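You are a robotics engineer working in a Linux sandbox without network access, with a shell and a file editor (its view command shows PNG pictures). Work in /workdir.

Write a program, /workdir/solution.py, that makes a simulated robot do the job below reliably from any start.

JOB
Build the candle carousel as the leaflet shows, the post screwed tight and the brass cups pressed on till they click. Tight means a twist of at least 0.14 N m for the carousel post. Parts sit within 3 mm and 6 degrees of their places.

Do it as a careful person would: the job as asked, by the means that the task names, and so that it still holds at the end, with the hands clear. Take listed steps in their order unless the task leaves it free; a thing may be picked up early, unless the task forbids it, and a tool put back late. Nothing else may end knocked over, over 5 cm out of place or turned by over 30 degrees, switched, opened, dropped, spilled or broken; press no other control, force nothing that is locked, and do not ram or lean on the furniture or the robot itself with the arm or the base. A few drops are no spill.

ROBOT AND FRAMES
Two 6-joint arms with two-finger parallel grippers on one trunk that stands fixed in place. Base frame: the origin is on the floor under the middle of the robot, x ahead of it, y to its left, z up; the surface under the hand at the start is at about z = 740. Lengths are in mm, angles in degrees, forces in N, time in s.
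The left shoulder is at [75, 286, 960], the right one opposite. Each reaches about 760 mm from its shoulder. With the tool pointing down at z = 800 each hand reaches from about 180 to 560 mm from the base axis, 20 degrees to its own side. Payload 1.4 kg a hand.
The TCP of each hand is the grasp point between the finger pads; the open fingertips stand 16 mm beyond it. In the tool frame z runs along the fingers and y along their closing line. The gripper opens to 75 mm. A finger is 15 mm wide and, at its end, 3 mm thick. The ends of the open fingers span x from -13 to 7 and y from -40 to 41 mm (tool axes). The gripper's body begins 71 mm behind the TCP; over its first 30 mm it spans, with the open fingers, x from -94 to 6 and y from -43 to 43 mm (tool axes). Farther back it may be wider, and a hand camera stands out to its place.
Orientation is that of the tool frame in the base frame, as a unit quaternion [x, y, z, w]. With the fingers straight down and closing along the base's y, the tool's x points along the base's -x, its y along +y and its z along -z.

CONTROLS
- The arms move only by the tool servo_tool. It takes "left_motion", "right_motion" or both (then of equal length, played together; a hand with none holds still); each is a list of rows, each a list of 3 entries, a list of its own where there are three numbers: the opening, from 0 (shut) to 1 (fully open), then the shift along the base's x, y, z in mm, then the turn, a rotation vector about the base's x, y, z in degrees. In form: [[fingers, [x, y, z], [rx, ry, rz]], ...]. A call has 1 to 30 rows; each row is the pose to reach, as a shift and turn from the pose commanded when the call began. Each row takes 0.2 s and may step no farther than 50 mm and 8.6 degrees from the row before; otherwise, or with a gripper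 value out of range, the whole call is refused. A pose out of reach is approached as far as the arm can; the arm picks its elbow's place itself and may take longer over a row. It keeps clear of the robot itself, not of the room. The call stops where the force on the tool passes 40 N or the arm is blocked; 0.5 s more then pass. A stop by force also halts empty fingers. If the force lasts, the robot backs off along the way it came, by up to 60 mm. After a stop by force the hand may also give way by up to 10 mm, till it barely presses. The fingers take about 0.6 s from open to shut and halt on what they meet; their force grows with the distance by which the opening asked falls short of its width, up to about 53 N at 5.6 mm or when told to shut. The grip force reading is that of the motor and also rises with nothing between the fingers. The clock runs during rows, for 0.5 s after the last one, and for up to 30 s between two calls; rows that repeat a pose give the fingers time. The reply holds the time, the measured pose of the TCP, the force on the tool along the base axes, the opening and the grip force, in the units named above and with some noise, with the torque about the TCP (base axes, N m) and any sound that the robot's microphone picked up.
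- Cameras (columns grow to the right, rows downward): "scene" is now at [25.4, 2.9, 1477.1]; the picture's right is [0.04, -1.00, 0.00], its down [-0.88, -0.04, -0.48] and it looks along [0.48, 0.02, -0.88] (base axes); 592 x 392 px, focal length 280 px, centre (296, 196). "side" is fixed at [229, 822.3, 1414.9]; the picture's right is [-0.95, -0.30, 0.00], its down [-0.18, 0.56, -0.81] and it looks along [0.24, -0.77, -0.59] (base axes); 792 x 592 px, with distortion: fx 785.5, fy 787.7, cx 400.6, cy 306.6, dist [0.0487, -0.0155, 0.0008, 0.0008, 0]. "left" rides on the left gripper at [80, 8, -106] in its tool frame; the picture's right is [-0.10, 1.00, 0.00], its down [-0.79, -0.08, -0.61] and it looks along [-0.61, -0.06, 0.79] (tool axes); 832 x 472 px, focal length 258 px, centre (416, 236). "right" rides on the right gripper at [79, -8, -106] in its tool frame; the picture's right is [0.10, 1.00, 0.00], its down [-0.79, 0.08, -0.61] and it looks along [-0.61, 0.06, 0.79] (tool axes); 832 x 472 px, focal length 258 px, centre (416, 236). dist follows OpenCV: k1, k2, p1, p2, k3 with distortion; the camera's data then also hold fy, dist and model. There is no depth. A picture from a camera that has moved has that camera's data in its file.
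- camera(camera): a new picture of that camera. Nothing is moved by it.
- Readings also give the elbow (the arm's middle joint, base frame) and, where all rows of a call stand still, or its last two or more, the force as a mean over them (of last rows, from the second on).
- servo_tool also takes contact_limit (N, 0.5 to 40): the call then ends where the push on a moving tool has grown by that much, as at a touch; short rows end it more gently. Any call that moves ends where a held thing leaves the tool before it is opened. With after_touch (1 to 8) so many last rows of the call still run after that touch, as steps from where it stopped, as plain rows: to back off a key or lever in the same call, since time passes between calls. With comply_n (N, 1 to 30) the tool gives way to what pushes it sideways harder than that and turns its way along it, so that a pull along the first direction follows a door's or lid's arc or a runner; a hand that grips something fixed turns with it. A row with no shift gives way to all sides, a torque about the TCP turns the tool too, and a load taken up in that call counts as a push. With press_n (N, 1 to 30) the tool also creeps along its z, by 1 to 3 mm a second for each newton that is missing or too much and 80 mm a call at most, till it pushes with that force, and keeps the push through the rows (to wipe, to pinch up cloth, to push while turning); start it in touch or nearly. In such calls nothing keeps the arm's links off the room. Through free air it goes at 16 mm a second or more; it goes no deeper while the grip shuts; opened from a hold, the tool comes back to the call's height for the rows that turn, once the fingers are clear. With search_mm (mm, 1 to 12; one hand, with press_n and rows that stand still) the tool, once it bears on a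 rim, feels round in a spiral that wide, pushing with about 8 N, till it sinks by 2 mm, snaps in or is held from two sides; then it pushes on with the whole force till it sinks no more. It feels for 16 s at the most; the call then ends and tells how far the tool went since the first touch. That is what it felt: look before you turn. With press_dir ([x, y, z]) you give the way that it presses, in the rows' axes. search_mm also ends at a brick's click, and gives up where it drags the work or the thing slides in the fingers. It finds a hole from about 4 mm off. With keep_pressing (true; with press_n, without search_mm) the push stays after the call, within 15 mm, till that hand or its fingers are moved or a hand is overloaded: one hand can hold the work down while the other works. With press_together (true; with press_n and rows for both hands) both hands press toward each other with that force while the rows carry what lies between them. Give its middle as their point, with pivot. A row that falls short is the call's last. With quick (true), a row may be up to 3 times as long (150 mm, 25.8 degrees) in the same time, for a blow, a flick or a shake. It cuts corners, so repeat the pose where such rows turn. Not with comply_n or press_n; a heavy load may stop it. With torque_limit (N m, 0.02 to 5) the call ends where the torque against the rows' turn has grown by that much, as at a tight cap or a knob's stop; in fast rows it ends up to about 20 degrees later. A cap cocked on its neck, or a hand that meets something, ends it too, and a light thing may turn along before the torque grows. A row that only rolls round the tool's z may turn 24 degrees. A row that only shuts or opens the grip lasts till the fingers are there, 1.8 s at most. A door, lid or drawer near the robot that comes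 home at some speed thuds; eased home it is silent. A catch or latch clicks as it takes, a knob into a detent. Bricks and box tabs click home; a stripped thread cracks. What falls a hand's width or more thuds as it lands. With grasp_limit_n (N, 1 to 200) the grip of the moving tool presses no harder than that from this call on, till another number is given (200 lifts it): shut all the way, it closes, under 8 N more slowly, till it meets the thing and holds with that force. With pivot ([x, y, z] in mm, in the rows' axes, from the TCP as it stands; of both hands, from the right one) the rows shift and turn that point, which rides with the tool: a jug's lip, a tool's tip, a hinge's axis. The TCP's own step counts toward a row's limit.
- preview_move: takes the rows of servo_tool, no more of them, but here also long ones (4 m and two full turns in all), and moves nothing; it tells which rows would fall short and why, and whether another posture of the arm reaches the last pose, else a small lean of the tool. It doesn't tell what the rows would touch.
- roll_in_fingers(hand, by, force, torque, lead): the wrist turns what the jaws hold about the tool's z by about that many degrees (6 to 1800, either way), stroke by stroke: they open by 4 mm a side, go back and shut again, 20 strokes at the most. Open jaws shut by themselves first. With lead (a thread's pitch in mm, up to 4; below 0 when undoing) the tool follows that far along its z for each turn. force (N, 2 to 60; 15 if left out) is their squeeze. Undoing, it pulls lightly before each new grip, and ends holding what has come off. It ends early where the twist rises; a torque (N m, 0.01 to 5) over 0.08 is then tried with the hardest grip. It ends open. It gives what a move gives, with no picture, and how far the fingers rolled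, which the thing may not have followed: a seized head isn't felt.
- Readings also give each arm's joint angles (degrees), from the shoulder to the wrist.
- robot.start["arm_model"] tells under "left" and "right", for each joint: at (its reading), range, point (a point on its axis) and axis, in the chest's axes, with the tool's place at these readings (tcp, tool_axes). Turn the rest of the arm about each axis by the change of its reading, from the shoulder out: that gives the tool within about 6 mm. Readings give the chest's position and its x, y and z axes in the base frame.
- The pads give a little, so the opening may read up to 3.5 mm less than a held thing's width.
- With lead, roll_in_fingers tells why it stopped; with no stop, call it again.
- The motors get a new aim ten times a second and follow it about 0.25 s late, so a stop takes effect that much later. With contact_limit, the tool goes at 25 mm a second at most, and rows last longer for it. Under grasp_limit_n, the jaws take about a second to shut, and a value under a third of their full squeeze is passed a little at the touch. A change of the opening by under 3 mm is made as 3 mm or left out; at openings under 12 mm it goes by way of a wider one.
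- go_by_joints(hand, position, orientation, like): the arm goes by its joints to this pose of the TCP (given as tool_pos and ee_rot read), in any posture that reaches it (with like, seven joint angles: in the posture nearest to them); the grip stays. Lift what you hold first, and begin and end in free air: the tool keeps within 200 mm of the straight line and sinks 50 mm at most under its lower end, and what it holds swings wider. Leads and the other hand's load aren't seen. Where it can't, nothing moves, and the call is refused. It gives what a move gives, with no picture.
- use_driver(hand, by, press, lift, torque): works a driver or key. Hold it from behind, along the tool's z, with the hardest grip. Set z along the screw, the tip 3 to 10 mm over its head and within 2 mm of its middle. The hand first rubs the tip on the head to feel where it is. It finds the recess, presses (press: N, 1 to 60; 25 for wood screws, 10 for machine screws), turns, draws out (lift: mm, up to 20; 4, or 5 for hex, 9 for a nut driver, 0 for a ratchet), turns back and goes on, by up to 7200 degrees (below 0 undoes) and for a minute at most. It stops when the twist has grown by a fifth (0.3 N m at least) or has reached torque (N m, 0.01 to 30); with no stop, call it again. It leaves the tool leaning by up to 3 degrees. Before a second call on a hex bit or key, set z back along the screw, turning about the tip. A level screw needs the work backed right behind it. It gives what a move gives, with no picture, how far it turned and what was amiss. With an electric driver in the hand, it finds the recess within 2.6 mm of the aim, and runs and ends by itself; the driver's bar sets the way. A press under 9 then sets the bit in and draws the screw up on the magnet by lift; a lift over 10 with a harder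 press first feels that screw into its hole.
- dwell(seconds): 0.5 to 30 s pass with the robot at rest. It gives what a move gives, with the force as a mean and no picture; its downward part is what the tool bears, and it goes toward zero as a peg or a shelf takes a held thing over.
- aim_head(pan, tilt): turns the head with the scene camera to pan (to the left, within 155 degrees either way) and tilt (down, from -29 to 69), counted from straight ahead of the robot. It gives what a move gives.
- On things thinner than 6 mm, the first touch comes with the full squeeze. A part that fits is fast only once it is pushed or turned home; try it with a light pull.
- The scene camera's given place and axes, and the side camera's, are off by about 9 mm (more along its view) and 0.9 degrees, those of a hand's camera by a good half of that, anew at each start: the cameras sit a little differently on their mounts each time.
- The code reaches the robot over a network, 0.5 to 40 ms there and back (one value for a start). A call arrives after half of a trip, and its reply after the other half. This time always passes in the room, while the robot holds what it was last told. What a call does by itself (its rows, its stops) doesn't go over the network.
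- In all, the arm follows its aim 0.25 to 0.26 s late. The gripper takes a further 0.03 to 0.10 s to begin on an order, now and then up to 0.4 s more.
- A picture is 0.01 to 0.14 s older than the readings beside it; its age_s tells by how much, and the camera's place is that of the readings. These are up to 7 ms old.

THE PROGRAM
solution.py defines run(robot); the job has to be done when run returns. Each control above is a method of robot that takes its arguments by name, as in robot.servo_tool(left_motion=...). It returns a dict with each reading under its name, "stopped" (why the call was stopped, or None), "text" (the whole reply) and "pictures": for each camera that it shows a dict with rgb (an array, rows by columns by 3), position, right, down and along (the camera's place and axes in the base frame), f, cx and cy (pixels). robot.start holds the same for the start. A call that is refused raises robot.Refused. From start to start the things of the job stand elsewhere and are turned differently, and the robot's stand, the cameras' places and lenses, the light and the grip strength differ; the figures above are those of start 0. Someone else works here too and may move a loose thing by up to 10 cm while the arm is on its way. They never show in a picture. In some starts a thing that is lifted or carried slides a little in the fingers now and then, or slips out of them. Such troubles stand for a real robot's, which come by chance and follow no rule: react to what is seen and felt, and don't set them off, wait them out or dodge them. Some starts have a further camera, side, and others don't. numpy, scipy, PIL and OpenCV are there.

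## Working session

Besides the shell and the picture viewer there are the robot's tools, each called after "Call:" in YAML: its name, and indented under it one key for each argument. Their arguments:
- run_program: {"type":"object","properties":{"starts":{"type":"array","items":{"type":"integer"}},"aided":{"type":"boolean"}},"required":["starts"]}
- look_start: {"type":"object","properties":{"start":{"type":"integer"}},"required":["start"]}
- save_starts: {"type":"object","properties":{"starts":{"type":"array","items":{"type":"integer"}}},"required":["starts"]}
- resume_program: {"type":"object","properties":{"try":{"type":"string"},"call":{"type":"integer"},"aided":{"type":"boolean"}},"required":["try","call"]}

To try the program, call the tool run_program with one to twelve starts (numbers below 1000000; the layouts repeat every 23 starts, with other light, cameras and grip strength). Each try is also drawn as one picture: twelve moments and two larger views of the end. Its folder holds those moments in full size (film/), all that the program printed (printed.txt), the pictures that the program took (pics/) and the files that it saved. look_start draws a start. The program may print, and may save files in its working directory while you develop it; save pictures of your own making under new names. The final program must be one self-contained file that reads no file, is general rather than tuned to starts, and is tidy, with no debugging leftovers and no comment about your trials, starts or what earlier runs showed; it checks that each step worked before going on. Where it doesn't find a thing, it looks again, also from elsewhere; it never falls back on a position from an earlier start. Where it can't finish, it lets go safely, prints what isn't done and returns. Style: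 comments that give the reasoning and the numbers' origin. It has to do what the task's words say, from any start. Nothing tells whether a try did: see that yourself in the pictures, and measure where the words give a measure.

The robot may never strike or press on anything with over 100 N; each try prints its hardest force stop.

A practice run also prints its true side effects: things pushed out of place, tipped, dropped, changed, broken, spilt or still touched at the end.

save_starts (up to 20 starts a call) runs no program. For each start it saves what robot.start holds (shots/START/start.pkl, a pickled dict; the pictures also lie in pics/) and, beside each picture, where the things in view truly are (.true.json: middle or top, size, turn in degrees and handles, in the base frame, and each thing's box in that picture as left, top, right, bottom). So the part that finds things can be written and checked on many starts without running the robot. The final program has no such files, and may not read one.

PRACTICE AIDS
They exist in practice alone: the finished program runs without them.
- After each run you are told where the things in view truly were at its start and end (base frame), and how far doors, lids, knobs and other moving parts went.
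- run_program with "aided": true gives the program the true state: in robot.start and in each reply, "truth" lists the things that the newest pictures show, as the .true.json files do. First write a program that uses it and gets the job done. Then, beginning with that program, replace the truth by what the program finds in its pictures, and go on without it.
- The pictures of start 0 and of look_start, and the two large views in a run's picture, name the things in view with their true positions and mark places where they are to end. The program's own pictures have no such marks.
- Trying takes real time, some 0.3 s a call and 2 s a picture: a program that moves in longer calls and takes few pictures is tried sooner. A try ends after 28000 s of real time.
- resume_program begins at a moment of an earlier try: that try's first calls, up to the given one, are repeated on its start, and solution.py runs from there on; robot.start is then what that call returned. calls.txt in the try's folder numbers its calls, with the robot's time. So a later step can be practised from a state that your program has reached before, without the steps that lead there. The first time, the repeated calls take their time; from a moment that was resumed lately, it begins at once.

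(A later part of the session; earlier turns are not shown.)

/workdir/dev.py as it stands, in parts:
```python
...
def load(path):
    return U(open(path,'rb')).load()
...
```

```bash
cd /workdir; cat src/j_handle.py src/k_job.py; cat see.py lg.py off.py
```

```text
# ---------------------------------------------------------------------------------------------
# Taking and putting
# ---------------------------------------------------------------------------------------------

def hover(arm, tool, wanted):
    """The posture that far out from a tool pose, or as far out as the arm reaches."""
    postures, slack = arm.solve(np.array([lifted(tool, d) for d in np.arange(0, wanted + 1, 5.0)]))
    return postures[max(np.argmin(np.r_[slack, 0] > 1) - 1, 0)]


def spun_like(kind, pose, other):
    """A round part's pose, turned about its own axis to match another."""
    return pose @ turn(heading((inv(pose) @ other)[:, 0]) * Z) if kind.round else pose


# For each kind: what bears it, its homes there, and how far it sinks from the first touch.
# The post's home is where its thread takes.
FITS = {"post": (None, [shift(25.5 * Z)], 8.5),
        "tree": (None, [shift([*hole, 15]) for hole in HOLES], 5),
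        "cup": (None, [shift([*pin, 20]) for pin in PINS], 6),
        "candle": ("cup", [shift(12 * Z)], 12.4),
        "hub": ("post", [shift(127.5 * Z)], 11),
        "vane": ("hub", [slot @ shift([19.5, 0, 31]) for slot in SLOTS], 13)}


class Seat:
    """A place for a part: `home` is its pose on the part that bears it, or else on the base."""

    def __init__(self, bench, name, bearer, number):
        self.bench, self.bearer, self.number = bench, bearer, number
        self.home, self.depth = FITS[name][1][number], FITS[name][2]
        self.hides = self.depth if name in ("tree", "candle", "vane") else -1

    @property
    def pose(self):
        return self.bench.on(self.bearer) @ self.home


class Hands(Bench):
    def sight(self, shot, part, wide):
        """Updates a loose part's pose from a close picture."""
        prior, upright = part.pose, part.kind.round and abs(part.pose[2, 2]) > 0.98
        lean = 0.3 if upright else 4
        fit = Fit([shot], part.showing, prior, [3, 3, 1.5, lean, lean, 4], (6, 4, 3, 2))
        if wide and fit.share < 0.9:
            about = apply(prior, part.shape.middle)
            start = best_overlap(shot, part.shape, np.array([
                twist([x, y, 0, 0, 0, yaw], about) @ prior for x in range(-15, 16, 3)
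                for y in range(-15, 16, 3) for yaw in ([0] if upright else range(-16, 17, 4))]))
            fit = max(fit, Fit([shot], part.showing, start, [6, 6, 1.5, lean, lean, 6]),
                      key=lambda fit: fit.share)
        if fit.share < 0.45:
            raise Trouble(f"a {part.kind.name} is not where it was")
        part.pose = fit.pose

    def take(self, leg):
        arm, part, grasp = leg.arm, leg.part, leg.grasp
        tool = inv(part.pose) @ leg.take
        arm.opening = grasp.opening
        self.travel(arm, hover(arm, leg.take, 75))
        self.sight(arm.look(), part, True)
        arm.follow([hover(arm, part.pose @ tool, 60)])
        arm.move(lifted(part.pose @ tool, 14), contact_limit=20)
        self.sight(arm.look(), part, False)
        arm.settle(lifted(part.pose @ tool, 14), (1.5, 1.5, 4))
        arm.lean(gap(part.pose @ tool, arm.pose)[:3], rows=5, contact_limit=20)
        arm.settle(part.pose @ tool, (1.2, 1.2, 1.5))
        # The pads centre the part and square it; only what lies along them stays as it was.
        offset = gap(inv(arm.pose) @ part.pose, inv(tool), apply(tool, PAD))
        part.held = twist(offset * [1, 0, 1, 0, 1, 0], PAD) @ inv(tool)
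        arm.grip(0, 30)
        if abs(arm.width - grasp.width) > 4:
            raise Trouble(f"the fingers closed to {arm.width:.1f} mm on a {part.kind.name}")
        arm.load, arm.load_width, part.choice = part, arm.width, leg.choice
        arm.move(shift(30 * Z) @ arm.pose)

    def feel_held(self, shot, part, sunk=-1):
        """Updates how the part lies in the fingers, in which it may have slid."""
        prior, shape = shot.tool @ part.held, part.shape.sunk(sunk)
        fit = Fit([shot], shape, prior, [1, 0.5, 1, 0.7, 3, 0.7], (5, 3, 2, 2), axes=shot.tool)
        if fit.share < 0.7:
            slid = best_overlap(shot, shape, np.array([
                shot.tool @ twist([x, 0, z, 0, pitch, 0], PAD) @ part.held for x in range(-6, 7, 2)
                for z in range(-4, 11, 2) for pitch in range(-24, 25, 4)]))
            other = Fit([shot], shape, prior, [4, 0.5, 4, 1, 12, 1], start=slid, axes=shot.tool)
            fit = other if other.share > fit.share + 0.08 else fit
        part.held = inv(shot.tool) @ fit.pose

    def find_seat(self, shot, bearer, wide):
        """Updates the base and the part that bears a seat."""
        load = shot.arm.load
        held = (shot.mask(load.shape, shot.tool @ load.held, 1) if load
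                else np.zeros(shot.hidden.shape, np.uint8))
        rotor = sum(shot.mask(p.shape, p.pose, 2) for p in self.built("hub") + self.built("vane"))
        fit = Fit([shot], self.group(), self.base,
                  [5, 5, 3, 0.5, 0.5, 3] if wide else [2, 2, 2, 0.3, 0.3, 1],
                  (10, 6, 4, 3, 2) if wide else (4, 3, 2), covered=[held + rotor])
        if fit.share < 0.4:
            raise Trouble("the base is not where it was")
        self.set_base(fit.pose)
        if bearer:
            # The hub spins on its spindle, and rocks on it by about 3 degrees.
            spins = bearer.shape is HUB
            spread = [2, 2, 1.5, 2, 2, 5] if spins else [0.7, 0.7, 0.5, 0.5, 0.5, 0.1]
            fits = [Fit([shot], self.group(bearer), start, spread, (5, 3, 2), covered=[held])
                    for start in [bearer.pose] + spins * [best_turn([shot], HUB, bearer.pose, 60)]]
            fit = max(fits, key=lambda fit: fit.share)
            if fit.share < 0.35:
                raise Trouble(f"the {bearer.kind.name} is not where it was")
            bearer.home = inv(self.on(bearer.seat.bearer)) @ fit.pose
            self.set_base(self.base)

    def target(self, leg, height):
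        """The tool pose in which the held part is that far above its goal."""
        part = leg.part
        goal = leg.seat.pose if leg.seat else leg.goal
        return shift(height * Z) @ spun_like(part.kind, goal, leg.put @ part.held) @ inv(part.held)

    def observe(self, leg, wide=False):
        """A new picture of part and seat; returns how far the part is from its home."""
        shot = leg.arm.look()
        sunk = leg.seat.hides - (shot.tool @ leg.part.held - leg.seat.pose)[2, 3]
        self.feel_held(shot, leg.part, sunk + 1 if sunk > 2 and leg.seat.hides > 0 else -1)
        self.find_seat(shot, leg.seat.bearer, wide)
        return (leg.arm.pose @ leg.part.held - leg.seat.pose)[:3, 3]

    def let_go(self, leg):
        arm = leg.arm
        arm.grip(min(leg.grasp.width + 10, 75))
        self.back_out(arm)

    def back_out(self, arm, distance=40):
        arm.move(arm.tool(hover(arm, arm.pose, distance)), 0.3)

    def set_down(self, leg):
        arm, part = leg.arm, leg.part
        self.travel(arm, hover(arm, self.target(leg, 0), 35))
        self.feel_held(arm.look(), part)
        arm.move(self.target(leg, 10))
        lead = arm.lead
        arm.lean(gap(self.target(leg, -7), arm.pose)[2] * Z, rows=6)
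        arm.relax(lead)
        part.pose = arm.pose @ part.held
        self.let_go(leg)

    def insert(self, leg):
        """Brings the held part home in its seat, and stops pushing.

        Friction and play let a move miss by about a mm, which is more than the chamfers forgive.
        But the same move misses alike each time, so a part that lands on the rim is looked at,
        lifted and set on again with the aim put right.
        """
        arm, depth = leg.arm, leg.seat.depth
        self.travel(arm, hover(arm, self.target(leg, 0), depth + 35))
        self.observe(leg, True)
        for _ in range(3):
            arm.move(self.target(leg, depth + 10), 0.3)
            miss, lead, snaps = self.observe(leg), arm.lead, arm.snaps
            aside = 6 * unit(np.cross(Z, arm.pose[:3, 3] - arm.shoulder))
            over, up = (depth + 8) * Z - miss, (8 + PUSH) * Z
            arm.lean(over + aside, over, over - up)
            for k in range(8):
                miss = self.observe(leg)
                if miss[2] < depth - 2.2:
                    break
                # One picture leaves the distance open by a mm or so; the touch settles it.
                sight = leg.seat.pose[:3, 3] + depth * Z - (arm.pose @ arm.mount)[:3, 3]
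                way = (sight / sight[2] * np.clip(miss[2] - depth + 0.3, -2, 2) - miss) * [1, 1, 0]
                way[:2] += polar(0.6 * (k > 1), 137 * k)
                arm.lean(up, up + way + aside, up + way, way)
            home = miss[2] < depth - 2.2 and self.press(leg, miss[2], lead, snaps)
            arm.relax(lead)
            if home:
                return
            arm.lean((depth + 6 - miss[2]) * Z)
        raise Trouble(f"a {leg.part.kind.name} does not go into its seat")

    def press(self, leg, height, lead, snaps):
        """Pushes a part that has entered its seat straight home: a cup harder and harder till
        it snaps. Returns whether it got there."""
        arm, cup = leg.arm, leg.part.kind.name == "cup"
        arm.follow([arm.solve(shift(-(height + 4) * Z) @ arm.pose)[0] + lead], 0.2)
        if cup:
            arm.grip(0)
        floating, foot = arm.posture + lead, (arm.pose @ leg.part.held)[:3, 3]
        for newtons in range(12, 45, 4) if cup else (4, 8):
            stopped = arm.follow([floating + arm.spring(-newtons * Z, foot)], 0.3)
            if arm.snaps > snaps if cup else self.observe(leg)[2] < 2.5:
                return True
            if stopped:
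                break
        return False


PUSH = 8.0


# ---------------------------------------------------------------------------------------------
# The job
# ---------------------------------------------------------------------------------------------

class Builder(Hands):
    def __init__(self, robot):
        super().__init__(robot)
        self.tight = False

    def free_seats(self, name):
        bearer, homes, _ = FITS[name]
        taken = [(part.seat.bearer, part.seat.number) for part in self.built(name)]
        return [Seat(self, name, b, k) for b in (self.built(bearer) if bearer else [None])
                for k in range(len(homes)) if (b, k) not in taken]

    def plan(self, name):
        """The cheapest next carry; parts are only set down on the way if that is much easier."""
        seats = self.free_seats(name)
        parts = [arm.load for arm in self.arms if arm.load] or self.loose(name)
        if not parts:
            raise Trouble(f"no loose {name} is in sight")
        rooms = [self.room(part) for part in parts]
        leg = min((Leg(self.arms, part, seats, room) for part, room in zip(parts, rooms)),
                  key=lambda leg: leg.cost)
        for part, room in zip(parts, rooms):
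            if leg.cost > (5 if part is parts[0] else 9):
                leg = min(leg, Leg(self.arms, part, seats, room,
                                   *resting_places(part.kind, part, room, self.bare)),
                          key=lambda leg: leg.cost)
        if not np.isfinite(leg.cost):
            raise Trouble(f"no hand can bring a {name} to its seat")
        return leg

    def screw(self, post):
        """Turns the post home, stroke by stroke."""
        spins = np.array([turn(a * Z) for a in range(180, -181, -4)])
        room, options = self.room(post), []
        for arm, grasp in itertools.product(self.arms, GRASPS["post"][2:8]):
            tools = shift(post.pose[:3, 3]) @ spins @ grasp.pose
            postures, slack = arm.solve(tools)
            good = ((slack > 5) & (arm.solve(lifted(tools, 35))[1] > 0)
                    & (room.clearance(arm, postures, 45) > 10))
            runs, count = ndimage.label(good)
            options += [((runs == k).sum() - 10 * grasp.cost + postures[runs == k, 2].min() / 10,
                         arm, tools[runs == k]) for k in range(1, count + 1)]
        if not options:
            raise Trouble("no hand can turn the post")
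        _, arm, tools = max(options, key=lambda option: option[0])
        first = post.pose[:3, 3].copy()

        def arc(sink=0.0, back=0.0):
            """A stroke round the post; `back` of what the base has drifted is undone on the way."""
            drift = post.pose[:3, 3] - first
            return arm.solve(np.array([shift(drift * [1 - b, 1 - b, 1] - sink * Z) @ tool for b, tool
                                       in zip(np.linspace(0, back, len(tools)), tools)]))[0]

        def thread_left():
            shot = arm.look()
            self.find_seat(shot, None, True)
            fit = Fit([shot], POST, post.pose, [0.5, 0.5, 3, 0.5, 0.5, 1], (5, 3, 2))
            post.home = shift((inv(self.base) @ fit.pose)[2, 3] * Z)
            self.set_base(self.base)
            return post.home[2, 3] - 20

        arm.opening = 45
        self.travel(arm, hover(arm, tools[0], 60))
        thread_left()
        arm.move(arm.tool(arc()[0]))
        left = thread_left()
        for _ in range(30):
            arm.settle(arm.tool(arc()[0]), (1, 1, 3))
            lead = arm.lead
            arm.grip(0, 40)
            arm.follow(arc(12)[:1])
            stopped = arm.follow(arc(13, 0.5), 1.0 if left > 1.3 else 0.6, torque_limit=0.25)
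            arm.relax(lead)
            arm.grip(45)
            arm.follow(arc()[:np.abs(arc() - arm.posture).sum(1).argmin() + 1][::-1])
            left = thread_left()
            if stopped and "torque" in stopped and left < 0.8:
                self.tight, post.home = True, shift(20 * Z)
                self.set_base(self.base)
                return self.back_out(arm, 60)
        raise Trouble("the post does not get tight")

    def carry(self, leg):
        arm, part = leg.arm, leg.part
        part.failures[leg.choice] += 3  # stays only if this carry goes wrong
        if not arm.load:
            self.take(leg)
        if leg.seat:
            self.install(leg)
        else:
            self.set_down(leg)
        part.failures[leg.choice] -= 3

    def install(self, leg):
        arm, part = leg.arm, leg.part
        self.insert(leg)
        part.seat, part.home = leg.seat, leg.seat.home
        if part.kind.name == "hub":
            part.home = inv(leg.seat.bearer.pose) @ spun_like(part.kind, leg.seat.pose,
                                                              arm.pose @ part.held)
        self.set_base(self.base)
        self.let_go(leg)
        self.check(arm.look(), part)

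    def check(self, shot, part):
        """A part that has been let go has to sit at its home."""
        self.find_seat(shot, part.seat.bearer, False)
        fit = Fit([shot], part.showing, part.pose, [0.5, 0.5, 4, 2, 2, 2], (6, 4, 3, 2))
        off = gap(fit.pose, part.pose)
        if fit.share < 0.35 or off[2] > 2.8 or norm(off[3:5]) > 7:
            part.seat, part.pose = None, fit.pose
            raise Trouble(f"a {part.kind.name} does not sit in its seat")
        return fit

    def retreat(self):
        """Stops pushing, frees fingers that hold no part, and rises out of whatever is near."""
        for arm in self.busy:
            arm.relax(0)
            if not arm.load and arm.opening == 0:
                arm.grip(min(arm.width + 12, 75))
            self.back_out(arm, 30)

    def next_kind(self):
        held = [arm.load.kind.name for arm in self.arms if arm.load]
        return next(iter(held + [name for name, kind in KINDS.items()
                                 if len(self.built(name)) < kind.count]), None)

    def step(self):
        if self.built("post") and not self.tight:
            self.screw(self.built("post")[0])
        else:
            self.carry(self.plan(self.next_kind()))

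    def build(self):
        troubles, unsure = 0, False
        while self.next_kind() and troubles < 6:
            try:
                if unsure:
                    self.retreat()
                    self.look_again(troubles - 1)
                    unsure = False
                self.step()
            except Trouble as trouble:
                print("Trouble:", trouble)
                troubles, unsure = troubles + 1, True
"development only: python see.py RUN START n1 n2 .. -> v/a.png with overlays; no numbers lists the shots"
import sys,glob,pickle,os,cv2,numpy as np,main,vw
np.set_printoptions(precision=1,suppress=True,linewidth=190)
def opened(run,k):
    d=f'/workdir/runs/{int(run):03d}_start{k}'; D=pickle.load(open(d+'/dev.pkl','rb')); F=sorted(glob.glob(d+'/pics/*.png'),key=lambda f:int(os.path.basename(f).split('_')[0]))
    for s,f in zip(D['shots'][::-1],F[::-1]): s['file']=f
    D['by']={s['n']:s for s in D['shots']}; return D
def shot(s):
    S=main.Shot(dict(rgb=np.ascontiguousarray(cv2.imread(s['file'])[...,::-1]),f=s['f'],cx=s['centre'][0]+.5,cy=s['centre'][1]+.5),s['eye']); S.tool=s['tool']; S.width=s['width']; S.hidden=S.mask(main.gripper(S.width),S.tool,2).astype(np.float32); return S
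def draw(S,fits,half=(110,90),z=2,at=None):
    c=np.int32(S.project(main.apply(S.tool,[0,0,12]) if at is None else at)); x0=int(np.clip(c[0]-half[0],0,832-2*half[0])); y0=int(np.clip(c[1]-half[1],0,472-2*half[1]))
    im=cv2.resize(np.ascontiguousarray(S.raw[y0:y0+2*half[1],x0:x0+2*half[0],::-1]),None,fx=z,fy=z,interpolation=cv2.INTER_CUBIC); im=np.uint8(255*(im/255)**.75)
    for shape,pose in fits:
        e=main.find_edges(S,shape,pose,2); uv=S.project(main.apply(pose,e[0]))
        for p,q,w in zip(uv,e[2],e[3]): cv2.circle(im,tuple(np.int32((p-[x0,y0]+.5)*z)),0,(0,255,0) if w>.2 and main.norm(p-q)<1.1 else (255,0,255),-1)
    return im
if __name__=='__main__':
    o=dict(a.split('=') for a in sys.argv[1:] if '=' in a); A=[a for a in sys.argv[1:] if '=' not in a]; ims=[]; lab=[]
    if len(A)==2:
        for s in opened(*A)['shots']:
            if s['tag']!='pictures': print(s['n'],s['arm'][0],s['tag'],*['%s %.2f/%d %s'%(f['shape'],f['share'],f['count'],main.gap(f['pose'],f['prior'])) for f in s['fits']])
        sys.exit()
    k=A[1]
    for a in A[2:]:
        if ':' in a: k,a=a.split(':')
        s=opened(A[0],k)['by'][int(a)]; last={f['shape']:f for f in s['fits']}; h=int(o.get('h',90))
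        ims.append(draw(shot(s),[] if 'raw' in o else [(getattr(main,n),f['pose']) for n,f in last.items() if n!='?'],(min(int(h*1.2),416),min(h,236)),float(o.get('z',2)))); lab.append(f'{k}:{a}')
    vw.montage(ims,int(o.get('c',3)),'v/a.png',lab)
"development only: python lg.py RUN START from to"
import sys,see,numpy as np,main
D=see.opened(*sys.argv[1:3]); a,b=map(int,sys.argv[3:5])
for n,name,k,r in D['log']:
    if a<=n<=b and name!='camera':
        h=k.get('hand') or ('left' if 'left_motion' in k else 'right'); rows=k.get(h+'_motion'); extra=[l for l in r['text'].split('\n') if not l.startswith(('left_','right_','left j','right j','clock','chest','head'))]
        print(n,h[0],name[:5] if not rows else '%dx o%.0f %s'%(len(rows),rows[-1][0]*75,np.array(rows[-1][1])),{x:v for x,v in k.items() if 'motion' not in x and x not in('press_dir','hand')} or '','t%.1f'%r['clock'],np.array(r[h+'_tool_pos']),'F',np.array(r[h+'_contact_force']),'Mz',r[h+'_moment'][2],'w',r[h+'_gripper_width'],' | '.join(extra)[:int(sys.argv[5]) if len(sys.argv)>5 else 200])
"development only: offline look at checkpoints"
import dev,main,numpy as np,glob,time
from main import *
def ck(run,k,n):
    j=dev.load(f'/workdir/runs/{int(run):03d}_start{k}/ck_{n}.pkl'); j.__class__=main.Builder; return j
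def desc(p):
    up=p[2,:3]; return '(%.0f,%.0f,%.0f) yaw %.0f up %s'%(*p[:3,3],heading(p[:,0]),np.round(up,1))
def plot(j,extra=(),path='v/a.png',scale=1.3):
    "top view: x up, y left"
    W,H=int(1300*scale),int(640*scale); im=np.full((H,W,3),60,np.uint8); f=lambda p:np.int32(np.c_[(650-np.atleast_2d(p)[:,1])*scale,(780-np.atleast_2d(p)[:,0])*scale])
    if j.bare is not None:
        for q in f(CORNER+CELL*np.argwhere(j.bare)): cv2.circle(im,tuple(q),3,(110,90,70),-1)
    c=j.clutter[j.clutter[:,2].argsort()]
    for p,q in zip(c,f(c)): v=int(min(255,90+(p[2]-740)*1.5)); cv2.circle(im,tuple(q),3,(v,v,v),-1)
    cv2.circle(im,tuple(f(j.base[:3,3])[0]),int(100*scale),(40,70,120),-1)
    col=dict(post=(120,170,220),tree=(0,200,0),cup=(0,220,255),candle=(0,0,255),hub=(60,60,220),vane=(170,230,250))
    def sh(shape,pose,c,t=-1):
        for pc in shape.pieces:
            h=cv2.convexHull(f(apply(pose,pc))); cv2.fillConvexPoly(im,h,c) if t<0 else cv2.polylines(im,[h],True,c,t)
    for p in j.parts: sh(p.shape,p.pose,col[p.kind.name])
    for shape,pose,c in extra: sh(shape,pose,c,1)
    if path: cv2.imwrite(path,im)
    return im
```

View /workdir/start0/pics/000_side.png

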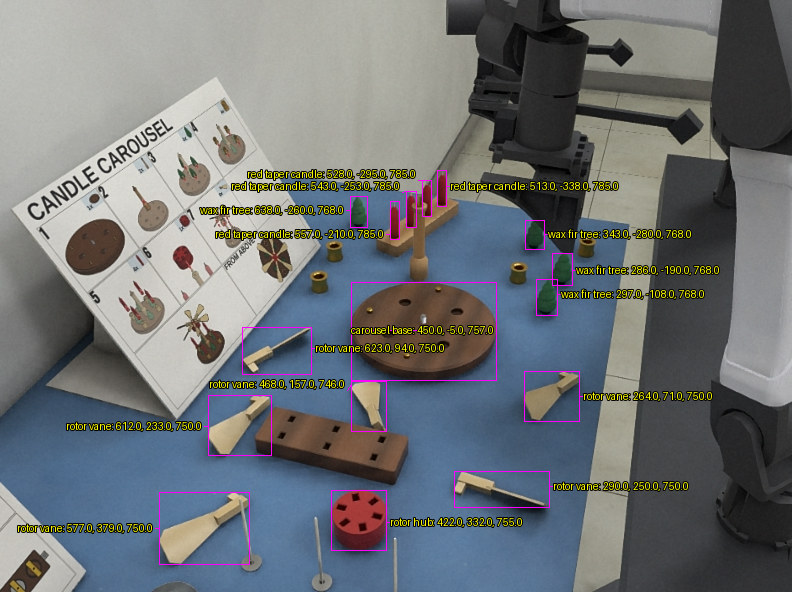

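```bash
cd /workdir; ls runs | tr '\n' ' '; echo; for k in 4 5; do echo == $k; cat runs/025_start$k/trace.txt | cut -c1-420; cat runs/025_start$k/printed.txt | tail -12; done
```

```text
003_start0 004_start0 005_start0 006_start0 006_start12 006_start19 006_start3 006_start4 006_start8 007_start0 007_start3 008_start3 009_start3 010_start3 011_start3 012_start3 013_start3 014_start3 015_start3 016_start3 017_start0 017_start3 018_start0 018_start3 019_start0 020_start0 021_start0 022_start0 022_start3 023_start0 023_start3 024_start3 025_start0 025_start1 025_start2 025_start4 025_start5 025_start6 026_start0 
== 4
50 stock [475.3  54.1] po1 tr4 cu4 ca4 hu1 va6 []
50 post r 6 =2.4 1s 0.1,0.7,43.2 -0.2,-0.6,18.4 -2.0,2.5,3.7 -2.0,2.6,4.0 -2.1,2.5,4.1 P5! -3.4,1.2,17.6 1.5,0.3,2.7 1.5,1.3,-3.5 P3 chk [-0.3 -0.2  0.2] 0.95
82 screw [-1.  -0.2  3.9]
176 tree l 3 =2.5 2s -0.4,4.7,34.1 1.9,1.2,16.6 0.1,-0.5,6.2 0.6,0.3,1.5 0.6,0.3,1.7 P3 chk [-0.  -0.   0.1] 0.86
202 tree r 7 =2.7 1s -1.0,1.4,44.9 0.2,0.3,16.4 -3.7,4.2,7.1 -6.7,0.3,5.3 -1.1,-0.6,7.0 -4.8,-0.5,6.6 -5.4,0.4,6.4 -4.7,1.3,6.6 -6.5,-1.3,6.8 -3.4,2.1,6.7 0.4,-3.2,7.9 0.4,5.4,6.8 -8.8,0.0,7.2 -7.7,0.5,6.6 -8.0,0.2,6.8 -7.2,0.9,5.6 -4.9,-1.0,6.3 -4.8,-0.6,5.1 -4.2,3.3,6.1 0.6,0.4,16.4 -0.0,0.7,6.5 -3.5,0.4,3.9 3.7,1.2,6.7 -2.3,0.3,4.5 -0.4,0.1,4.3 1.1,-1.0,5.7 -0.9,-0.4,2.1 -0.6,-0.1,0.4 P3 chk [-0.2 -0.1 -0.1] 0.95
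280 tree r 8 =2.9 0s 4.8,-3.8,44.2 2.2,0.5,16.1 2.2,5.1,7.3 -1.3,-6.3,7.4 -2.3,-6.4,7.4 -2.9,-7.4,7.3 0.7,-8.7,7.3 -2.5,-6.9,7.3 -0.7,-7.0,7.3 -1.7,-6.7,7.2 2.4,-1.3,16.7 3.7,4.5,7.2 -2.0,-4.5,7.3 -2.2,-7.2,7.3 -1.1,-6.1,7.4 -1.2,-6.2,7.3 -1.2,-8.1,7.3 -0.4,-7.2,7.4 -0.7,-4.9,7.4 1.6,-1.1,16.4 5.0,4.5,7.3 -3.1,-4.4,7.4 -1.0,-5.9,7.3 -2.2,-6.1,7.4 -1.0,-5.5,7.3 -0.6,-7.4,7.3 -0.8,-6.2,7.3 -0.9,-4.8,7.3 TROUBLE a tree 
386 stock [473.7  51. ] po0 tr2 cu4 ca4 hu1 va6 []
386 tree r 8 >4.9 1s
394 tree l 4 =2.6 0s 1.2,0.5,39.5 0.3,1.4,14.2 3.4,3.3,9.0 -0.7,-1.0,7.6 -4.0,0.2,9.3 -0.6,-0.8,7.9 -0.9,-0.8,7.9 -4.2,0.7,9.8 -0.4,-1.0,8.5 -0.5,-0.6,3.2 -0.6,-1.9,13.8 2.1,4.4,10.9 -0.6,-0.9,8.8 -0.7,-0.4,3.9 -0.9,-0.6,4.0 -0.2,-0.4,9.7 -0.7,-0.4,4.4 -0.8,-0.1,4.4 -0.4,-0.2,9.9 0.0,-1.1,13.3 2.0,3.9,12.1 0.3,2.2,12.3 -1.5,-1.3,10.4 -1.5,-1.7,10.8 -1.2,-0.6,5.5 -1.1,-0.6,5.5 -1.1,-0.6,5.6 -1.0,-0.3,5.6 TROUBLE a tre
500 stock [474.  51.] po0 tr2 cu4 ca4 hu1 va6 []
500 tree l 4 >4.8 1s
508 tree l 3 =2.7 1s 1.6,5.0,41.5 0.9,2.7,15.0 2.4,0.0,9.0 -0.4,-1.5,7.2 -0.3,-1.0,2.1 -0.2,-1.1,2.3 P3 chk [-0.8  0.2  0.3] 0.84
536 tree r 7 =3.3 0s 6.3,-2.1,46.9 3.2,0.1,17.1 -1.4,4.9,11.5 1.5,-5.0,6.1 1.4,-7.0,5.8 -0.4,0.1,3.4 0.6,1.5,9.5 -2.4,-0.6,7.2 2.2,-5.9,7.4 0.4,-4.9,7.5 3.0,-2.2,15.5 0.2,3.6,12.5 0.7,-4.5,5.0 1.8,-2.9,9.1 2.3,-8.6,9.0 1.7,-8.4,10.9 2.7,-6.3,13.0 1.3,-4.1,14.6 0.6,-4.1,15.0 -1.0,3.2,14.2 1.9,-0.2,6.9 2.0,-6.8,5.2 0.9,-2.8,6.3 1.9,-6.9,5.2 0.6,-2.3,6.4 2.4,-7.8,5.4 -0.1,-3.5,6.6 2.5,-8.5,5.4 TROUBLE a tree does not go
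642 stock [474.   51.3] po0 tr1 cu4 ca4 hu1 va6 []
642 TROUBLE no hand can bring a tree to its seat
673 stock [473.9  50.5] po0 tr1 cu4 ca4 hu1 va6 []
673 TROUBLE no hand can bring a tree to its seat
704 stock [473.7  51.4] po0 tr1 cu4 ca4 hu1 va6 [('cup', 180)]
704 TROUBLE no hand can bring a tree to its seat
Trouble: a tree does not go into its seat
Trouble: a tree does not go into its seat
Trouble: a tree does not go into its seat
Trouble: no hand can bring a tree to its seat
Trouble: no hand can bring a tree to its seat
Trouble: no hand can bring a tree to its seat
built [1, 3, 0, 0, 0, 0]
== 5
50 stock [461.    2.6] po1 tr4 cu4 ca4 hu1 va6 []
50 post r 7 =2.6 1s 1.1,-1.3,41.7 -2.1,-0.8,18.5 -1.8,4.0,6.2 -1.9,4.0,5.9 -1.9,4.0,5.9 P5! -5.9,-1.3,11.9 1.1,1.2,7.1 1.2,0.9,6.3 1.0,1.3,6.1 2.4,2.4,6.2 2.5,2.4,6.2 P5! -3.0,-1.4,12.5 -1.8,-0.2,5.2 -1.0,-0.8,-1.1 P3 chk [-0.4 -0.5  0.6] 0.96
100 screw [ 20.5  -1.1 -19.8]
189 tree l 7 =2.6 2s -3.3,-3.1,42.9 -3.5,-1.4,15.3 9.2,-1.3,7.5 -4.1,0.4,7.1 -4.0,3.1,7.1 -3.9,2.7,7.2 -3.4,2.5,7.2 -4.8,3.1,7.2 -2.3,3.0,7.2 -4.1,3.1,7.1 -1.0,-1.1,14.4 2.9,-2.1,7.2 -0.8,0.2,6.0 -3.7,2.2,7.2 -3.8,1.5,7.2 -3.6,3.5,7.2 -4.5,2.1,7.1 -3.1,3.7,7.2 -4.2,3.0,7.1 -1.3,0.5,12.0 1.9,-2.6,7.1 -1.8,0.5,6.7 -3.7,2.1,7.0 -4.6,2.6,7.0 -3.3,3.4,7.0 -4.5,3.6,7.0 -3.6,2.7,7.0 -3.8,3.0,7.0 TROUBLE a tree does not go i
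295 stock [482.2   0.5] po0 tr4 cu4 ca4 hu1 va6 []
295 tree l 7 >4.9 2s
303 tree l 7 =2.6 2s -2.1,-3.4,42.9 -1.9,-1.6,15.9 -1.4,3.8,8.3 -5.4,4.6,8.3 -2.6,3.9,8.4 -2.3,3.4,8.4 -3.0,3.4,8.6 -6.3,-1.0,8.6 -1.8,3.3,8.5 -6.5,2.4,8.5 -3.6,0.3,11.9 6.5,-3.6,7.2 -6.3,3.1,5.5 -4.8,4.5,2.2 -4.9,4.1,0.4 P3 chk [-0.2 -0.4  0.2] 0.82
351 tree l 3 =2.6 1s 0.3,-5.2,41.8 -3.8,-2.2,13.3 5.5,1.3,7.4 0.3,-0.4,4.7 0.2,0.4,3.6 0.1,-0.4,6.3 0.9,0.8,6.0 0.5,0.8,4.9 0.3,0.4,5.2 0.3,0.6,5.9 -0.4,-2.7,16.2 0.5,0.2,3.0 0.3,0.4,3.0 0.3,0.3,3.2 0.5,-0.1,4.5 -1.3,-1.4,10.4 0.5,0.2,3.7 0.5,0.5,3.9 0.7,-0.0,3.9 -1.7,-2.8,14.1 -2.2,-0.5,11.6 4.7,1.8,11.3 1.0,0.0,4.3 0.7,0.2,4.0 0.4,0.1,4.1 0.7,-0.3,9.7 0.5,0.4,4.5 0.7,0.3,4.5 TROUBLE a tree does not go into its seat
456 stock [483.4   0.1] po0 tr3 cu4 ca4 hu1 va6 []
456 tree l 3 >4.8 1s
464 tree l 4 =2.7 1s 0.8,-1.6,37.9 -3.9,-4.5,15.2 3.8,1.8,9.5 0.5,0.4,2.7 0.5,0.5,3.0 0.5,0.5,3.1 P5! 0.3,-0.0,14.1 0.5,0.3,3.7 0.3,0.4,3.9 0.6,0.2,4.1 0.6,0.3,4.2 0.7,0.3,4.4 0.4,0.6,4.4 0.4,0.0,10.1 -1.3,-1.3,11.8 -0.4,-1.3,12.5 1.0,0.4,5.3 0.7,0.7,5.4 0.7,0.7,5.5 0.6,0.5,7.4 1.0,0.4,5.6 1.0,0.5,5.6 0.6,0.9,5.7 0.9,0.5,5.7 TROUBLE a tree does not go into its seat
561 stock [482.1  -0.1] po0 tr3 cu4 ca4 hu1 va6 []
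561 tree l 4 >4.7 2s
569 tree r 7 =2.6 1s 0.3,1.7,44.0 -1.7,0.4,15.8 1.1,1.2,5.7 -0.2,0.0,-0.2 0.4,0.4,-0.3 P3 chk [ 0.1 -0.5  0.1] 0.90
594 tree r 8 =2.9 0s 3.3,-2.0,43.0 0.4,0.2,17.9 3.7,5.8,7.0 -2.5,-5.5,7.3 -4.8,-6.6,7.2 -4.6,-7.2,7.3 -4.3,-6.0,7.3 -4.9,-6.0,7.3 -4.2,-7.3,7.3 -4.3,-6.3,7.3 1.0,-2.3,14.9 5.0,4.5,7.0 -4.1,-4.1,7.2 -4.3,-5.3,7.2 -3.6,-5.4,7.3 -3.2,-5.8,7.2 -3.8,-4.9,7.3 -3.7,-5.8,7.2 -3.7,-5.2,7.3 1.3,-1.6,14.2 5.9,3.6,7.0 -6.2,-4.1,7.2 -4.1,-4.4,7.2 -2.4,-6.7,7.1 -4.3,-5.0,7.2 -4.2,-5.2,7.2 -3.2,-6.1,7.2 -3.2,-4.7,7.2 TROUBLE a tree
700 stock [481.8   0.3] po0 tr2 cu4 ca4 hu1 va6 []
700 tree r 8 >5.3 1s
708 tree l 8 =2.9 1s 1.1,0.6,43.0 -1.8,-3.5,15.6 0.0,0.9,0.2 0.2,0.3,0.0 P3 chk [ 0.1 -0.5  0.5] 0.94
732 tree r 8 =2.9 0s 0.9,-2.0,43.0 0.0,-0.2,17.2 4.9,5.9,8.0 -3.6,-5.4,7.2 -3.9,-5.7,7.3 -4.3,-7.3,7.2 -4.0,-5.2,7.4 -4.2,-6.4,7.5 -4.5,-6.8,7.3 -4.4,-6.3,7.4 1.1,-3.0,14.4 7.9,4.5,8.1 -14.4,-12.9,8.4 -2.2,-6.7,8.9 -3.2,-9.5,8.5 -1.8,-8.4,8.7 0.6,-6.5,9.3 -0.2,-7.4,11.0 -2.8,-9.0,12.7 TROUBLE the base is not where it was
818 stock [489.8   6.8] po0 tr1 cu4 ca4 hu1 va6 []
818 tree r 8 =9.8 2s 2.4,-0.0,41.1 1.2,-1.0,16.2 -2.5,4.0,5.7 2.3,-7.9,4.2 -2.4,8.5,5.7 1.8,-4.4,0.5 1.9,-4.2,-0.6 P3 chk [-0.6  1.2  0.5] 0.82
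838 cup r 4 =2.2 2s 0.8,1.7,44.1 -0.6,0.8,16.0 -2.5,2.6,6.9 0.0,-1.6,2.2 P6[-1 -1 21] chk [ 0.4 -1.3  0.8] 0.88
864 cup r 4 =2.2 1s 3.3,-1.6,43.0 -0.2,-1.8,16.2 -1.8,4.6,6.8 -1.5,-0.7,2.4 P4[-2 -1 14] chk [0.5 0.7 0. ] 0.88
888 cup r 6 =3.4 0s 0.6,-1.4,39.8 -3.8,-0.8,10.5 1.3,3.4,5.4 -0.3,0.4,5.0 0.8,1.2,5.1 1.5,1.3,5.1 0.2,0.8,4.4 1.3,3.2,5.0 -0.4,1.4,4.3 2.6,2.8,4.9 -3.4,-1.4,8.2 1.8,1.5,5.7 0.3,0.6,6.9 -2.2,-2.8,5.9 -0.1,-1.0,5.8 1.4,0.2,6.8 -1.4,-1.8,6.1 -1.0,-1.2,6.0 0.6,1.1,6.6 -0.1,-3.7,13.6 -0.4,6.2,4.5 1.0,1.1,-0.1 P5![0 0 0] TROUBLE a cup does not go into its seat
Trouble: a tree does not go into its seat
Trouble: a tree does not go into its seat
Trouble: a tree does not go into its seat
Trouble: a tree does not go into its seat
Trouble: the base is not where it was
Trouble: a cup does not go into its seat
built [1, 4, 2, 0, 0, 0]
```

```bash
cd /workdir; for d in runs/*; do c=$(grep -c search_mm $d/calls.txt 2>/dev/null); [ "$c" != "0" ] && echo $d $c; done; python - <<'E'
import pickle,glob
for d in sorted(glob.glob('runs/0[12]*')):
    try: D=pickle.load(open(d+'/dev.pkl','rb'))
    except Exception as e: continue
    if not isinstance(D,dict) or 'log' not in D: continue
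    for n,name,k,r in D['log']:
        if 'search_mm' in k:
            extra=[l for l in r['text'].split('\n') if not l.startswith(('left_','right_','left j','right j','clock','chest','head'))]
            print(d[5:],n,k['search_mm'],k.get('press_n'),' | '.join(extra)[:230])
E
for r in 022_start3 023_start0 023_start3 024_start3 025_start2 025_start6; do echo == $r; cat runs/$r/trace.txt 2>/dev/null| cut -c1-260 | head -24; done
```

```text
== 022_start3
== 023_start0
== 023_start3
== 024_start3
== 025_start2
50 stock [ 451.1 -103.9] po1 tr4 cu4 ca4 hu1 va6 []
50 post r 4 =2.1 1s -2.0,3.0,39.2 -2.2,0.4,18.3 -0.0,-0.6,3.9 -0.3,-0.1,-0.4 P3 chk [ 0.  -0.   0.1] 0.96
72 screw [ 0.9 -0.1  0.4]
145 tree r 3 =2.4 2s 1.3,-1.6,41.4 -0.2,-1.3,13.5 -0.7,4.2,8.3 -0.8,-0.2,1.8 -1.0,-0.2,1.9 P3 chk [ 0.  -0.6 -0.3] 0.90
168 tree r 4 =2.5 1s 3.2,-0.2,45.4 -0.6,-1.6,14.7 -0.5,3.5,7.0 -3.6,-0.3,6.8 -0.3,-0.1,0.0 -0.2,-0.0,0.2 P3 chk [ 0.4 -0.   0.1] 0.92
193 tree r 3 =2.5 1s -2.3,2.9,41.5 -1.0,1.4,17.0 -0.3,-1.0,1.2 -0.3,-1.0,1.5 P3 chk [-0.2 -0.3  0. ] 0.93
214 tree r 7 =2.6 0s -1.5,-2.7,41.0 -0.3,-1.3,13.4 7.0,6.9,7.1 -3.7,-3.4,6.9 -5.1,-1.9,6.9 -4.5,-2.7,7.0 -3.0,-1.7,7.0 -6.4,-2.0,6.9 -4.0,-2.9,6.9 -3.5,-0.9,7.0 -0.9,-0.5,13.8 1.2,0.3,5.5 0.1,0.2,0.2 0.2,0.0,0.3 P3 chk [ 0.2 -0.4  0.5] 0.85
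261 cup r 4 =2.2 2s 2.6,2.8,41.8 -1.2,-0.3,16.3 0.5,1.8,6.8 -2.9,-1.5,7.0 -0.4,-0.4,2.4 P5[ 0  0 21] chk [ 1.  -0.1  1. ] 0.89
288 cup r 4 =2.2 1s -2.5,0.0,39.9 -0.6,0.3,15.1 -1.3,-0.7,2.3 P5[ 0  0 19] chk [0.8 0.6 0.4] 0.91
311 cup r 4 =2.3 1s 1.2,-2.0,40.4 -1.3,-0.2,15.4 -1.1,3.1,6.3 0.3,-1.8,1.9 P5[ 0  1 18] chk [ 0.9 -1.7  0.5] 0.94
337 cup r 6 =2.6 0s 1.6,-2.4,40.8 -2.9,0.6,13.5 1.4,-0.5,5.3 1.5,1.3,6.2 -2.0,0.7,5.4 1.3,-1.2,4.6 0.1,3.5,6.2 -0.2,-1.1,2.9 P8[-2  1 28] chk [0.  0.5 0.5] 0.75
375 candle r 4 =2.1 2s -6.7,-1.5,37.2 -11.0,-5.4,12.9 3.8,4.8,25.6 -4.9,-1.2,22.0 -6.5,-2.3,30.1 -5.1,-1.3,37.4 -8.6,-2.5,37.9 -7.5,-2.2,47.7 -8.4,-2.8,54.0 -9.9,-3.3,57.6 -2.0,1.7,26.7 1.3,1.1,4.6 1.8,1.3,-3.6 P3 chk [-1.5 -0.6  0.2] 0.93
420 candle r 5 =2.1 1s -1.5,-0.4,48.2 0.1,-0.2,23.9 -0.1,3.0,10.3 3.4,1.1,7.9 4.4,1.8,-3.1 P3 chk [-1.5 -0.5 -0. ] 0.89
446 candle r 5 =2.1 1s -0.2,0.8,50.0 0.7,0.5,24.4 0.7,1.9,7.7 1.3,1.8,-4.1 P3 chk [-1.4  0.5 -0.3] 0.90
468 candle r 4 =2.2 0s 0.3,0.5,51.8 -0.7,-0.1,25.1 1.2,0.5,6.9 1.5,0.2,-2.5 P3 chk [-0.9 -0.  -0.1] 0.90
490 hub r 5 =2.2 0s 4.2,4.2,46.1 -2.5,-0.2,21.5 2.3,0.9,7.8 2.8,1.2,-3.4 P3 chk [-0.6  0.1 -0.4] 0.99
== 025_start6
50 stock [470.7 -97. ] po1 tr4 cu4 ca4 hu1 va6 []
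50 post r 5 =2.1 1s -1.6,1.3,41.0 -1.1,0.5,20.9 -0.5,-0.2,-0.4 -0.5,-0.2,-0.3 P3 chk [-0.1 -0.1  0.1] 0.95
71 screw [-0.1  0.1  0.8]
146 tree r 3 =2.5 2s -0.3,1.5,43.0 -1.2,0.4,16.7 0.3,0.2,0.5 0.3,0.1,0.6 P3 chk [ 1.   0.4 -0.2] 0.89
167 tree r 4 =2.5 1s -0.9,1.3,40.7 0.0,0.4,18.6 -0.1,0.2,1.2 -0.2,0.1,1.5 P3 chk [ 0.4  0.3 -0.1] 0.91
188 tree r 7 =2.6 1s -1.4,-2.9,43.0 -0.9,-1.0,15.6 0.8,1.6,6.2 -0.2,-0.5,-0.1 0.5,-0.4,-0.1 P3 chk [ 0.1 -0.2  0.1] 0.89
213 tree r 4 =2.6 0s 1.7,-1.9,41.4 0.4,-1.3,15.9 -2.5,4.6,8.0 -0.4,-0.5,1.2 -0.5,-0.5,1.7 P3 chk [ 0.3 -0.5  0.1] 0.94
237 cup r 4 =2.2 2s 0.9,-0.4,40.0 -2.0,-0.0,14.8 0.7,2.6,6.7 -1.5,-0.8,2.0 P6[ 0  0 22] chk [0.8 0.6 0.6] 0.90
263 cup r 4 =2.2 1s 3.8,-0.7,41.1 -0.9,-1.4,15.5 -1.3,6.2,6.4 -3.0,-3.3,6.3 2.0,1.5,6.2 -1.0,-0.6,4.3 2.3,1.3,6.3 -1.8,-0.7,1.8 P6[ 0  0 23] chk [ 1.3 -0.4  0.7] 0.93
297 cup r 6 =2.6 0s TROUBLE a cup slipped out of the right hand
339 stock [471.7 -97.2] po0 tr0 cu2 ca4 hu1 va6 []
339 cup r 7 =2.8 0s -2.0,-2.5,40.8 -1.8,-1.6,14.9 4.6,4.8,5.2 -2.4,-1.7,-0.1 P5[ 0  1 17] chk [-1.2  0.8 -2. ] 0.68
366 cup r 7 =3.2 0s 1.1,-4.4,39.1 -2.6,0.0,13.9 2.2,3.2,5.7 -0.2,-0.5,3.7 P4[ 0  0 13] chk [-0.   0.4  0.4] 0.69
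391 candle r 5 =2.1 2s -2.2,1.0,47.4 -0.3,-0.2,23.3 1.8,0.4,6.9 2.1,0.5,-3.1 P3 chk [-0.6 -0.  -0.2] 0.92
414 candle r 5 =2.1 1s 0.6,1.4,48.2 0.1,1.2,24.6 0.6,0.6,6.0 0.9,0.6,-1.9 P3 chk [-0.8  0.5 -0.3] 0.90
438 candle r 5 =2.1 1s 3.1,2.9,49.1 -0.6,0.4,24.5 -0.1,2.0,8.8 0.8,2.4,8.7 1.3,2.7,8.5 P5! -3.7,0.1,21.7 2.3,1.2,7.1 3.9,1.9,-6.0 P3 chk [-1.7 -0.3  0.1] 0.95
473 candle r 5 =2.1 0s 0.9,1.7,47.1 0.4,1.9,26.8 1.4,0.6,8.2 2.0,0.9,8.1 2.5,1.1,7.9 P5! -2.9,-3.6,17.6 0.0,4.8,9.4 1.7,5.5,7.2 2.0,5.7,7.2 P5! -5.6,0.6,17.1 3.3,1.9,10.9 1.8,0.3,9.5 4.8,2.7,-6.2 P3 chk [-1.8 -0.8 -0.1] 0.92
521 hub r 5 =2.2 0s -2.0,2.0,45.7 -1.5,0.1,17.9 1.7,0.8,7.4 1.4,0.5,-2.9 P3 chk [-0.4  0.1 -0.2] 0.96
```

```bash
cd /workdir; grep -l search_mm *.py; grep -n "search_mm\|press_n" exp*.py | head -20; head -5 runs/015_start3/calls.txt; grep -h "press_n\|search" runs/*/calls.txt | head -5 | cut -c1-300; grep -l "felt\|spiral" runs/*/*.txt | head; python - <<'E'
import pickle,glob
for d in sorted(glob.glob('runs/*')):
    try: D=pickle.load(open(d+'/dev.pkl','rb'))
    except Exception as e: continue
    if not isinstance(D,dict) or 'log' not in D: continue
    c=0
    for n,name,k,r in D['log']:
        if 'press_n' in k or name=='roll_in_fingers':
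            c+=1
            if c>4: continue
            extra=[l for l in r['text'].split('\n') if not l.startswith(('left_','right_','left j','right j','clock','chest','head'))]
            print(d[5:],n,{a:b for a,b in k.items() if 'motion' not in a and a!='press_dir'},' | '.join(extra)[:200])
E
```

```text
exp1.py:15:        arm.send([arm.aim]*5,press_n=force,press_dir=[0,0,-1]); show('press'); s=arm.look(); job.feel_held(s,part); job.find_seat(s,part,False); show('seen')
exp1.py:18:            for f in (15,30): arm.send([arm.aim]*8,press_n=f,press_dir=[0,0,-1]); show(f); print([l for l in arm.reply['text'].split('\n') if 'sound' in l.lower() or 'click' in l])
exp2.py:14:    arm.send([arm.aim]*8,press_n=6,press_dir=[0,0,-1]); see('press'); dev.mark(job)
exp2.py:21:        arm.follow(Q[lo:at+1][::-1],.8,press_n=6,press_dir=[0,0,-1]); see('turned')
exp2.py:22:        arm.send([arm.aim]*3,press_n=1,press_dir=[0,0,-1]); arm.grip(28); arm.follow(Q[lo:hi+1]); at=hi; arm.grip(0,25); dev.mark(job)
1 1.6 s servo_tool
2 4.4 s servo_tool
3 4.4 s camera
4 6.1 s servo_tool
5 6.1 s camera
007_start0 71 {'press_n': 6} 
007_start0 101 {'press_n': 6} 
007_start3 70 {'press_n': 6} 
007_start3 101 {'press_n': 6} 
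007_start3 129 {'press_n': 8} 
007_start3 132 {'press_n': 15} 
009_start3 163 {'press_n': 30, 'search_mm': 4} the right tool went since the first touch: [-0.3, 0.1, 0.0] | stops so far: 1, the hardest at 40 N
009_start3 165 {'press_n': 30} heard: snap | stops so far: 1, the hardest at 40 N
009_start3 167 {'press_n': 1} stops so far: 1, the hardest at 40 N
013_start3 69 {'press_n': 6} 
013_start3 71 {'press_n': 6} 
013_start3 73 {'press_n': 1} 
013_start3 78 {'press_n': 6} 
014_start3 71 {'press_n': 1} 
015_start3 196 {'press_n': 15} 
016_start3 193 {'press_n': 15} 
```

```bash
cd /workdir; python lg.py 25 4 288 312 160; python jl.py 25 4 288 312
```

```text
288 r 2x o42 [1.1 0.1 0.9]  t469.5 [ 359.  -259.8  762.5] F [-0.3  0.8 -0.1] Mz 0.0 w 42.6 
289 r 2x o0 [0. 0. 0.] {'grasp_limit_n': 30} t471.0 [ 358.8 -260.2  761.8] F [-0.6  0.2  1.7] Mz -0.02 w 28.0 
290 r 6x o0 [-0.8 -0.8 28.9]  t472.8 [ 357.4 -260.5  789.4] F [-0.8 -0.2 -1. ] Mz 0.02 w 28.0 
291 r 23x o0 [157.4 268.3  28.1]  t477.9 [518.6   7.6 823. ] F [-0.7  0.4  0.5] Mz 0.02 w 28.0 
293 r 4x o0 [ -1.9   3.3 -26.3]  t479.4 [516.9  10.3 795.4] F [ 3.7  0.9 -0.6] Mz -0.01 w 28.0 
295 r 9x o0 [ -2.5  -0.3 -19.1]  t481.8 [516.5  13.4 785.7] F [ 0.3 -0.3  2.9] Mz -0.04 w 28.0 
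297 r 12x o0 [ -3.4 -11.9  -0.1]  t484.8 [513.2   1.4 785.8] F [ 0.8 -0.2  1.8] Mz -0.05 w 28.0 
299 r 12x o0 [-0.1 -1.  -0. ]  t487.8 [512.6   1.3 785.8] F [ 0.  -0.9  2.5] Mz 0.0 w 28.0 
301 r 12x o0 [ 1.  -1.5 -0. ]  t490.8 [511.9  -0.1 785.7] F [-1.3 -0.6  2.5] Mz -0.03 w 28.0 
303 r 12x o0 [ 1.9  0.5 -0. ]  t493.8 [515.5  -1.6 785.5] F [-1.8 -1.5  2.2] Mz -0.03 w 28.0 
305 r 12x o0 [-2.6  1.2  0.1]  t496.9 [512.6  -0.1 785.3] F [-2.1 -1.3  3. ] Mz -0.05 w 28.0 
307 r 12x o0 [ 1.6 -0.8 -0. ]  t499.9 [514.2  -0.2 785.5] F [-1.2 -0.7  3.3] Mz 0.0 w 28.0 
309 r 12x o0 [-0.7  0.3  0. ]  t503.0 [512.9   0.4 785.5] F [-3.5 -1.2  3.3] Mz -0.01 w 28.0 
311 r 12x o0 [ 0.  -1.1 -0. ]  t506.0 [512.9   0.4 785.5] F [-1.9 -1.6  3.7] Mz 0.0 w 28.0 
312 r 2x o0 [-0.7  4.9  9.6]  t506.9 [512.2   2.  786.6] F [1.1 0.1 0.4] Mz 0.06 w 28.0 
288 r  2 da [-0.02 -0.24 -0.27  0.52 -0.01] dq [ 0.03 -0.11 -0.19  0.31  0.02] lead [-0.08  0.10 -0.10 -0.20 -0.24] Fz -0
289 r  2 da [ 0.00  0.00  0.00  0.00  0.00] dq [-0.03  0.12 -0.12  0.23  0.03] lead [-0.05 -0.02  0.02 -0.43 -0.27] Fz 2
290 r  6 da [  0.02 -10.87  -1.12  12.41   0.25] dq [ -0.13 -10.47  -0.77  11.49  -0.20] lead [ 0.10 -0.43 -0.33  0.49  0.18] Fz -1
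291 r 23 da [ 20.10  42.13 -82.28  51.46 -31.65] dq [ 20.14  41.61 -83.24  52.59 -31.21] lead [ 0.06  0.10  0.63 -0.64 -0.26] Fz 0
293 r  4 da [ 0.11  2.52  2.41 -5.78 -0.87] dq [ 0.03  2.59  2.59 -5.96 -1.00] lead [ 0.14  0.03  0.45 -0.46 -0.13] Fz -1
295 r  9 da [ 0.10  1.75  1.55 -3.36  0.06] dq [ 0.24  0.78  1.59 -3.60 -0.22] lead [ 0.00  1.00  0.41 -0.22  0.15] Fz 3
297 r 12 da [-1.08 -1.55  2.98 -0.81 -0.58] dq [-1.04 -1.57  2.85 -0.54 -0.43] lead [-0.03  1.03  0.54 -0.49 -0.01] Fz 2
299 r 12 da [-0.10 -0.09  0.16 -0.02 -0.06] dq [-0.06 -0.04  0.15 -0.08 -0.29] lead [-0.08  0.98  0.56 -0.43  0.23] Fz 2
301 r 12 da [-0.21  0.06 -0.13  0.20 -0.11] dq [-0.11 -0.16  0.28  0.08 -0.06] lead [-0.18  1.21  0.15 -0.31  0.17] Fz 2
303 r 12 da [-0.05  0.37 -0.74  0.39 -0.02] dq [-0.31  0.53 -1.04  0.69 -0.07] lead [ 0.09  1.05  0.45 -0.61  0.21] Fz 2
305 r 12 da [ 0.26 -0.38  0.76 -0.54  0.14] dq [ 0.31 -0.45  1.02 -0.88  0.16] lead [ 0.04  1.12  0.19 -0.27  0.18] Fz 3
307 r 12 da [-0.16  0.23 -0.46  0.33 -0.09] dq [-0.09  0.33 -0.80  0.70 -0.05] lead [-0.04  1.02  0.53 -0.64  0.15] Fz 3
309 r 12 da [ 0.07 -0.11  0.22 -0.15  0.04] dq [ 0.13 -0.21  0.44 -0.36  0.08] lead [-0.10  1.11  0.31 -0.42  0.11] Fz 3
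311 r 12 da [-0.12 -0.08  0.15 -0.00 -0.06] dq [-0.07  0.01  0.08 -0.17 -0.25] lead [-0.15  1.02  0.39 -0.25  0.30] Fz 4
312 r  2 da [ 0.43 -1.27  0.50 -0.37 -0.20] dq [ 0.15 -0.14  0.10 -0.14 -0.12] lead [ 0.14 -0.12  0.79 -0.49  0.22] Fz 0
```

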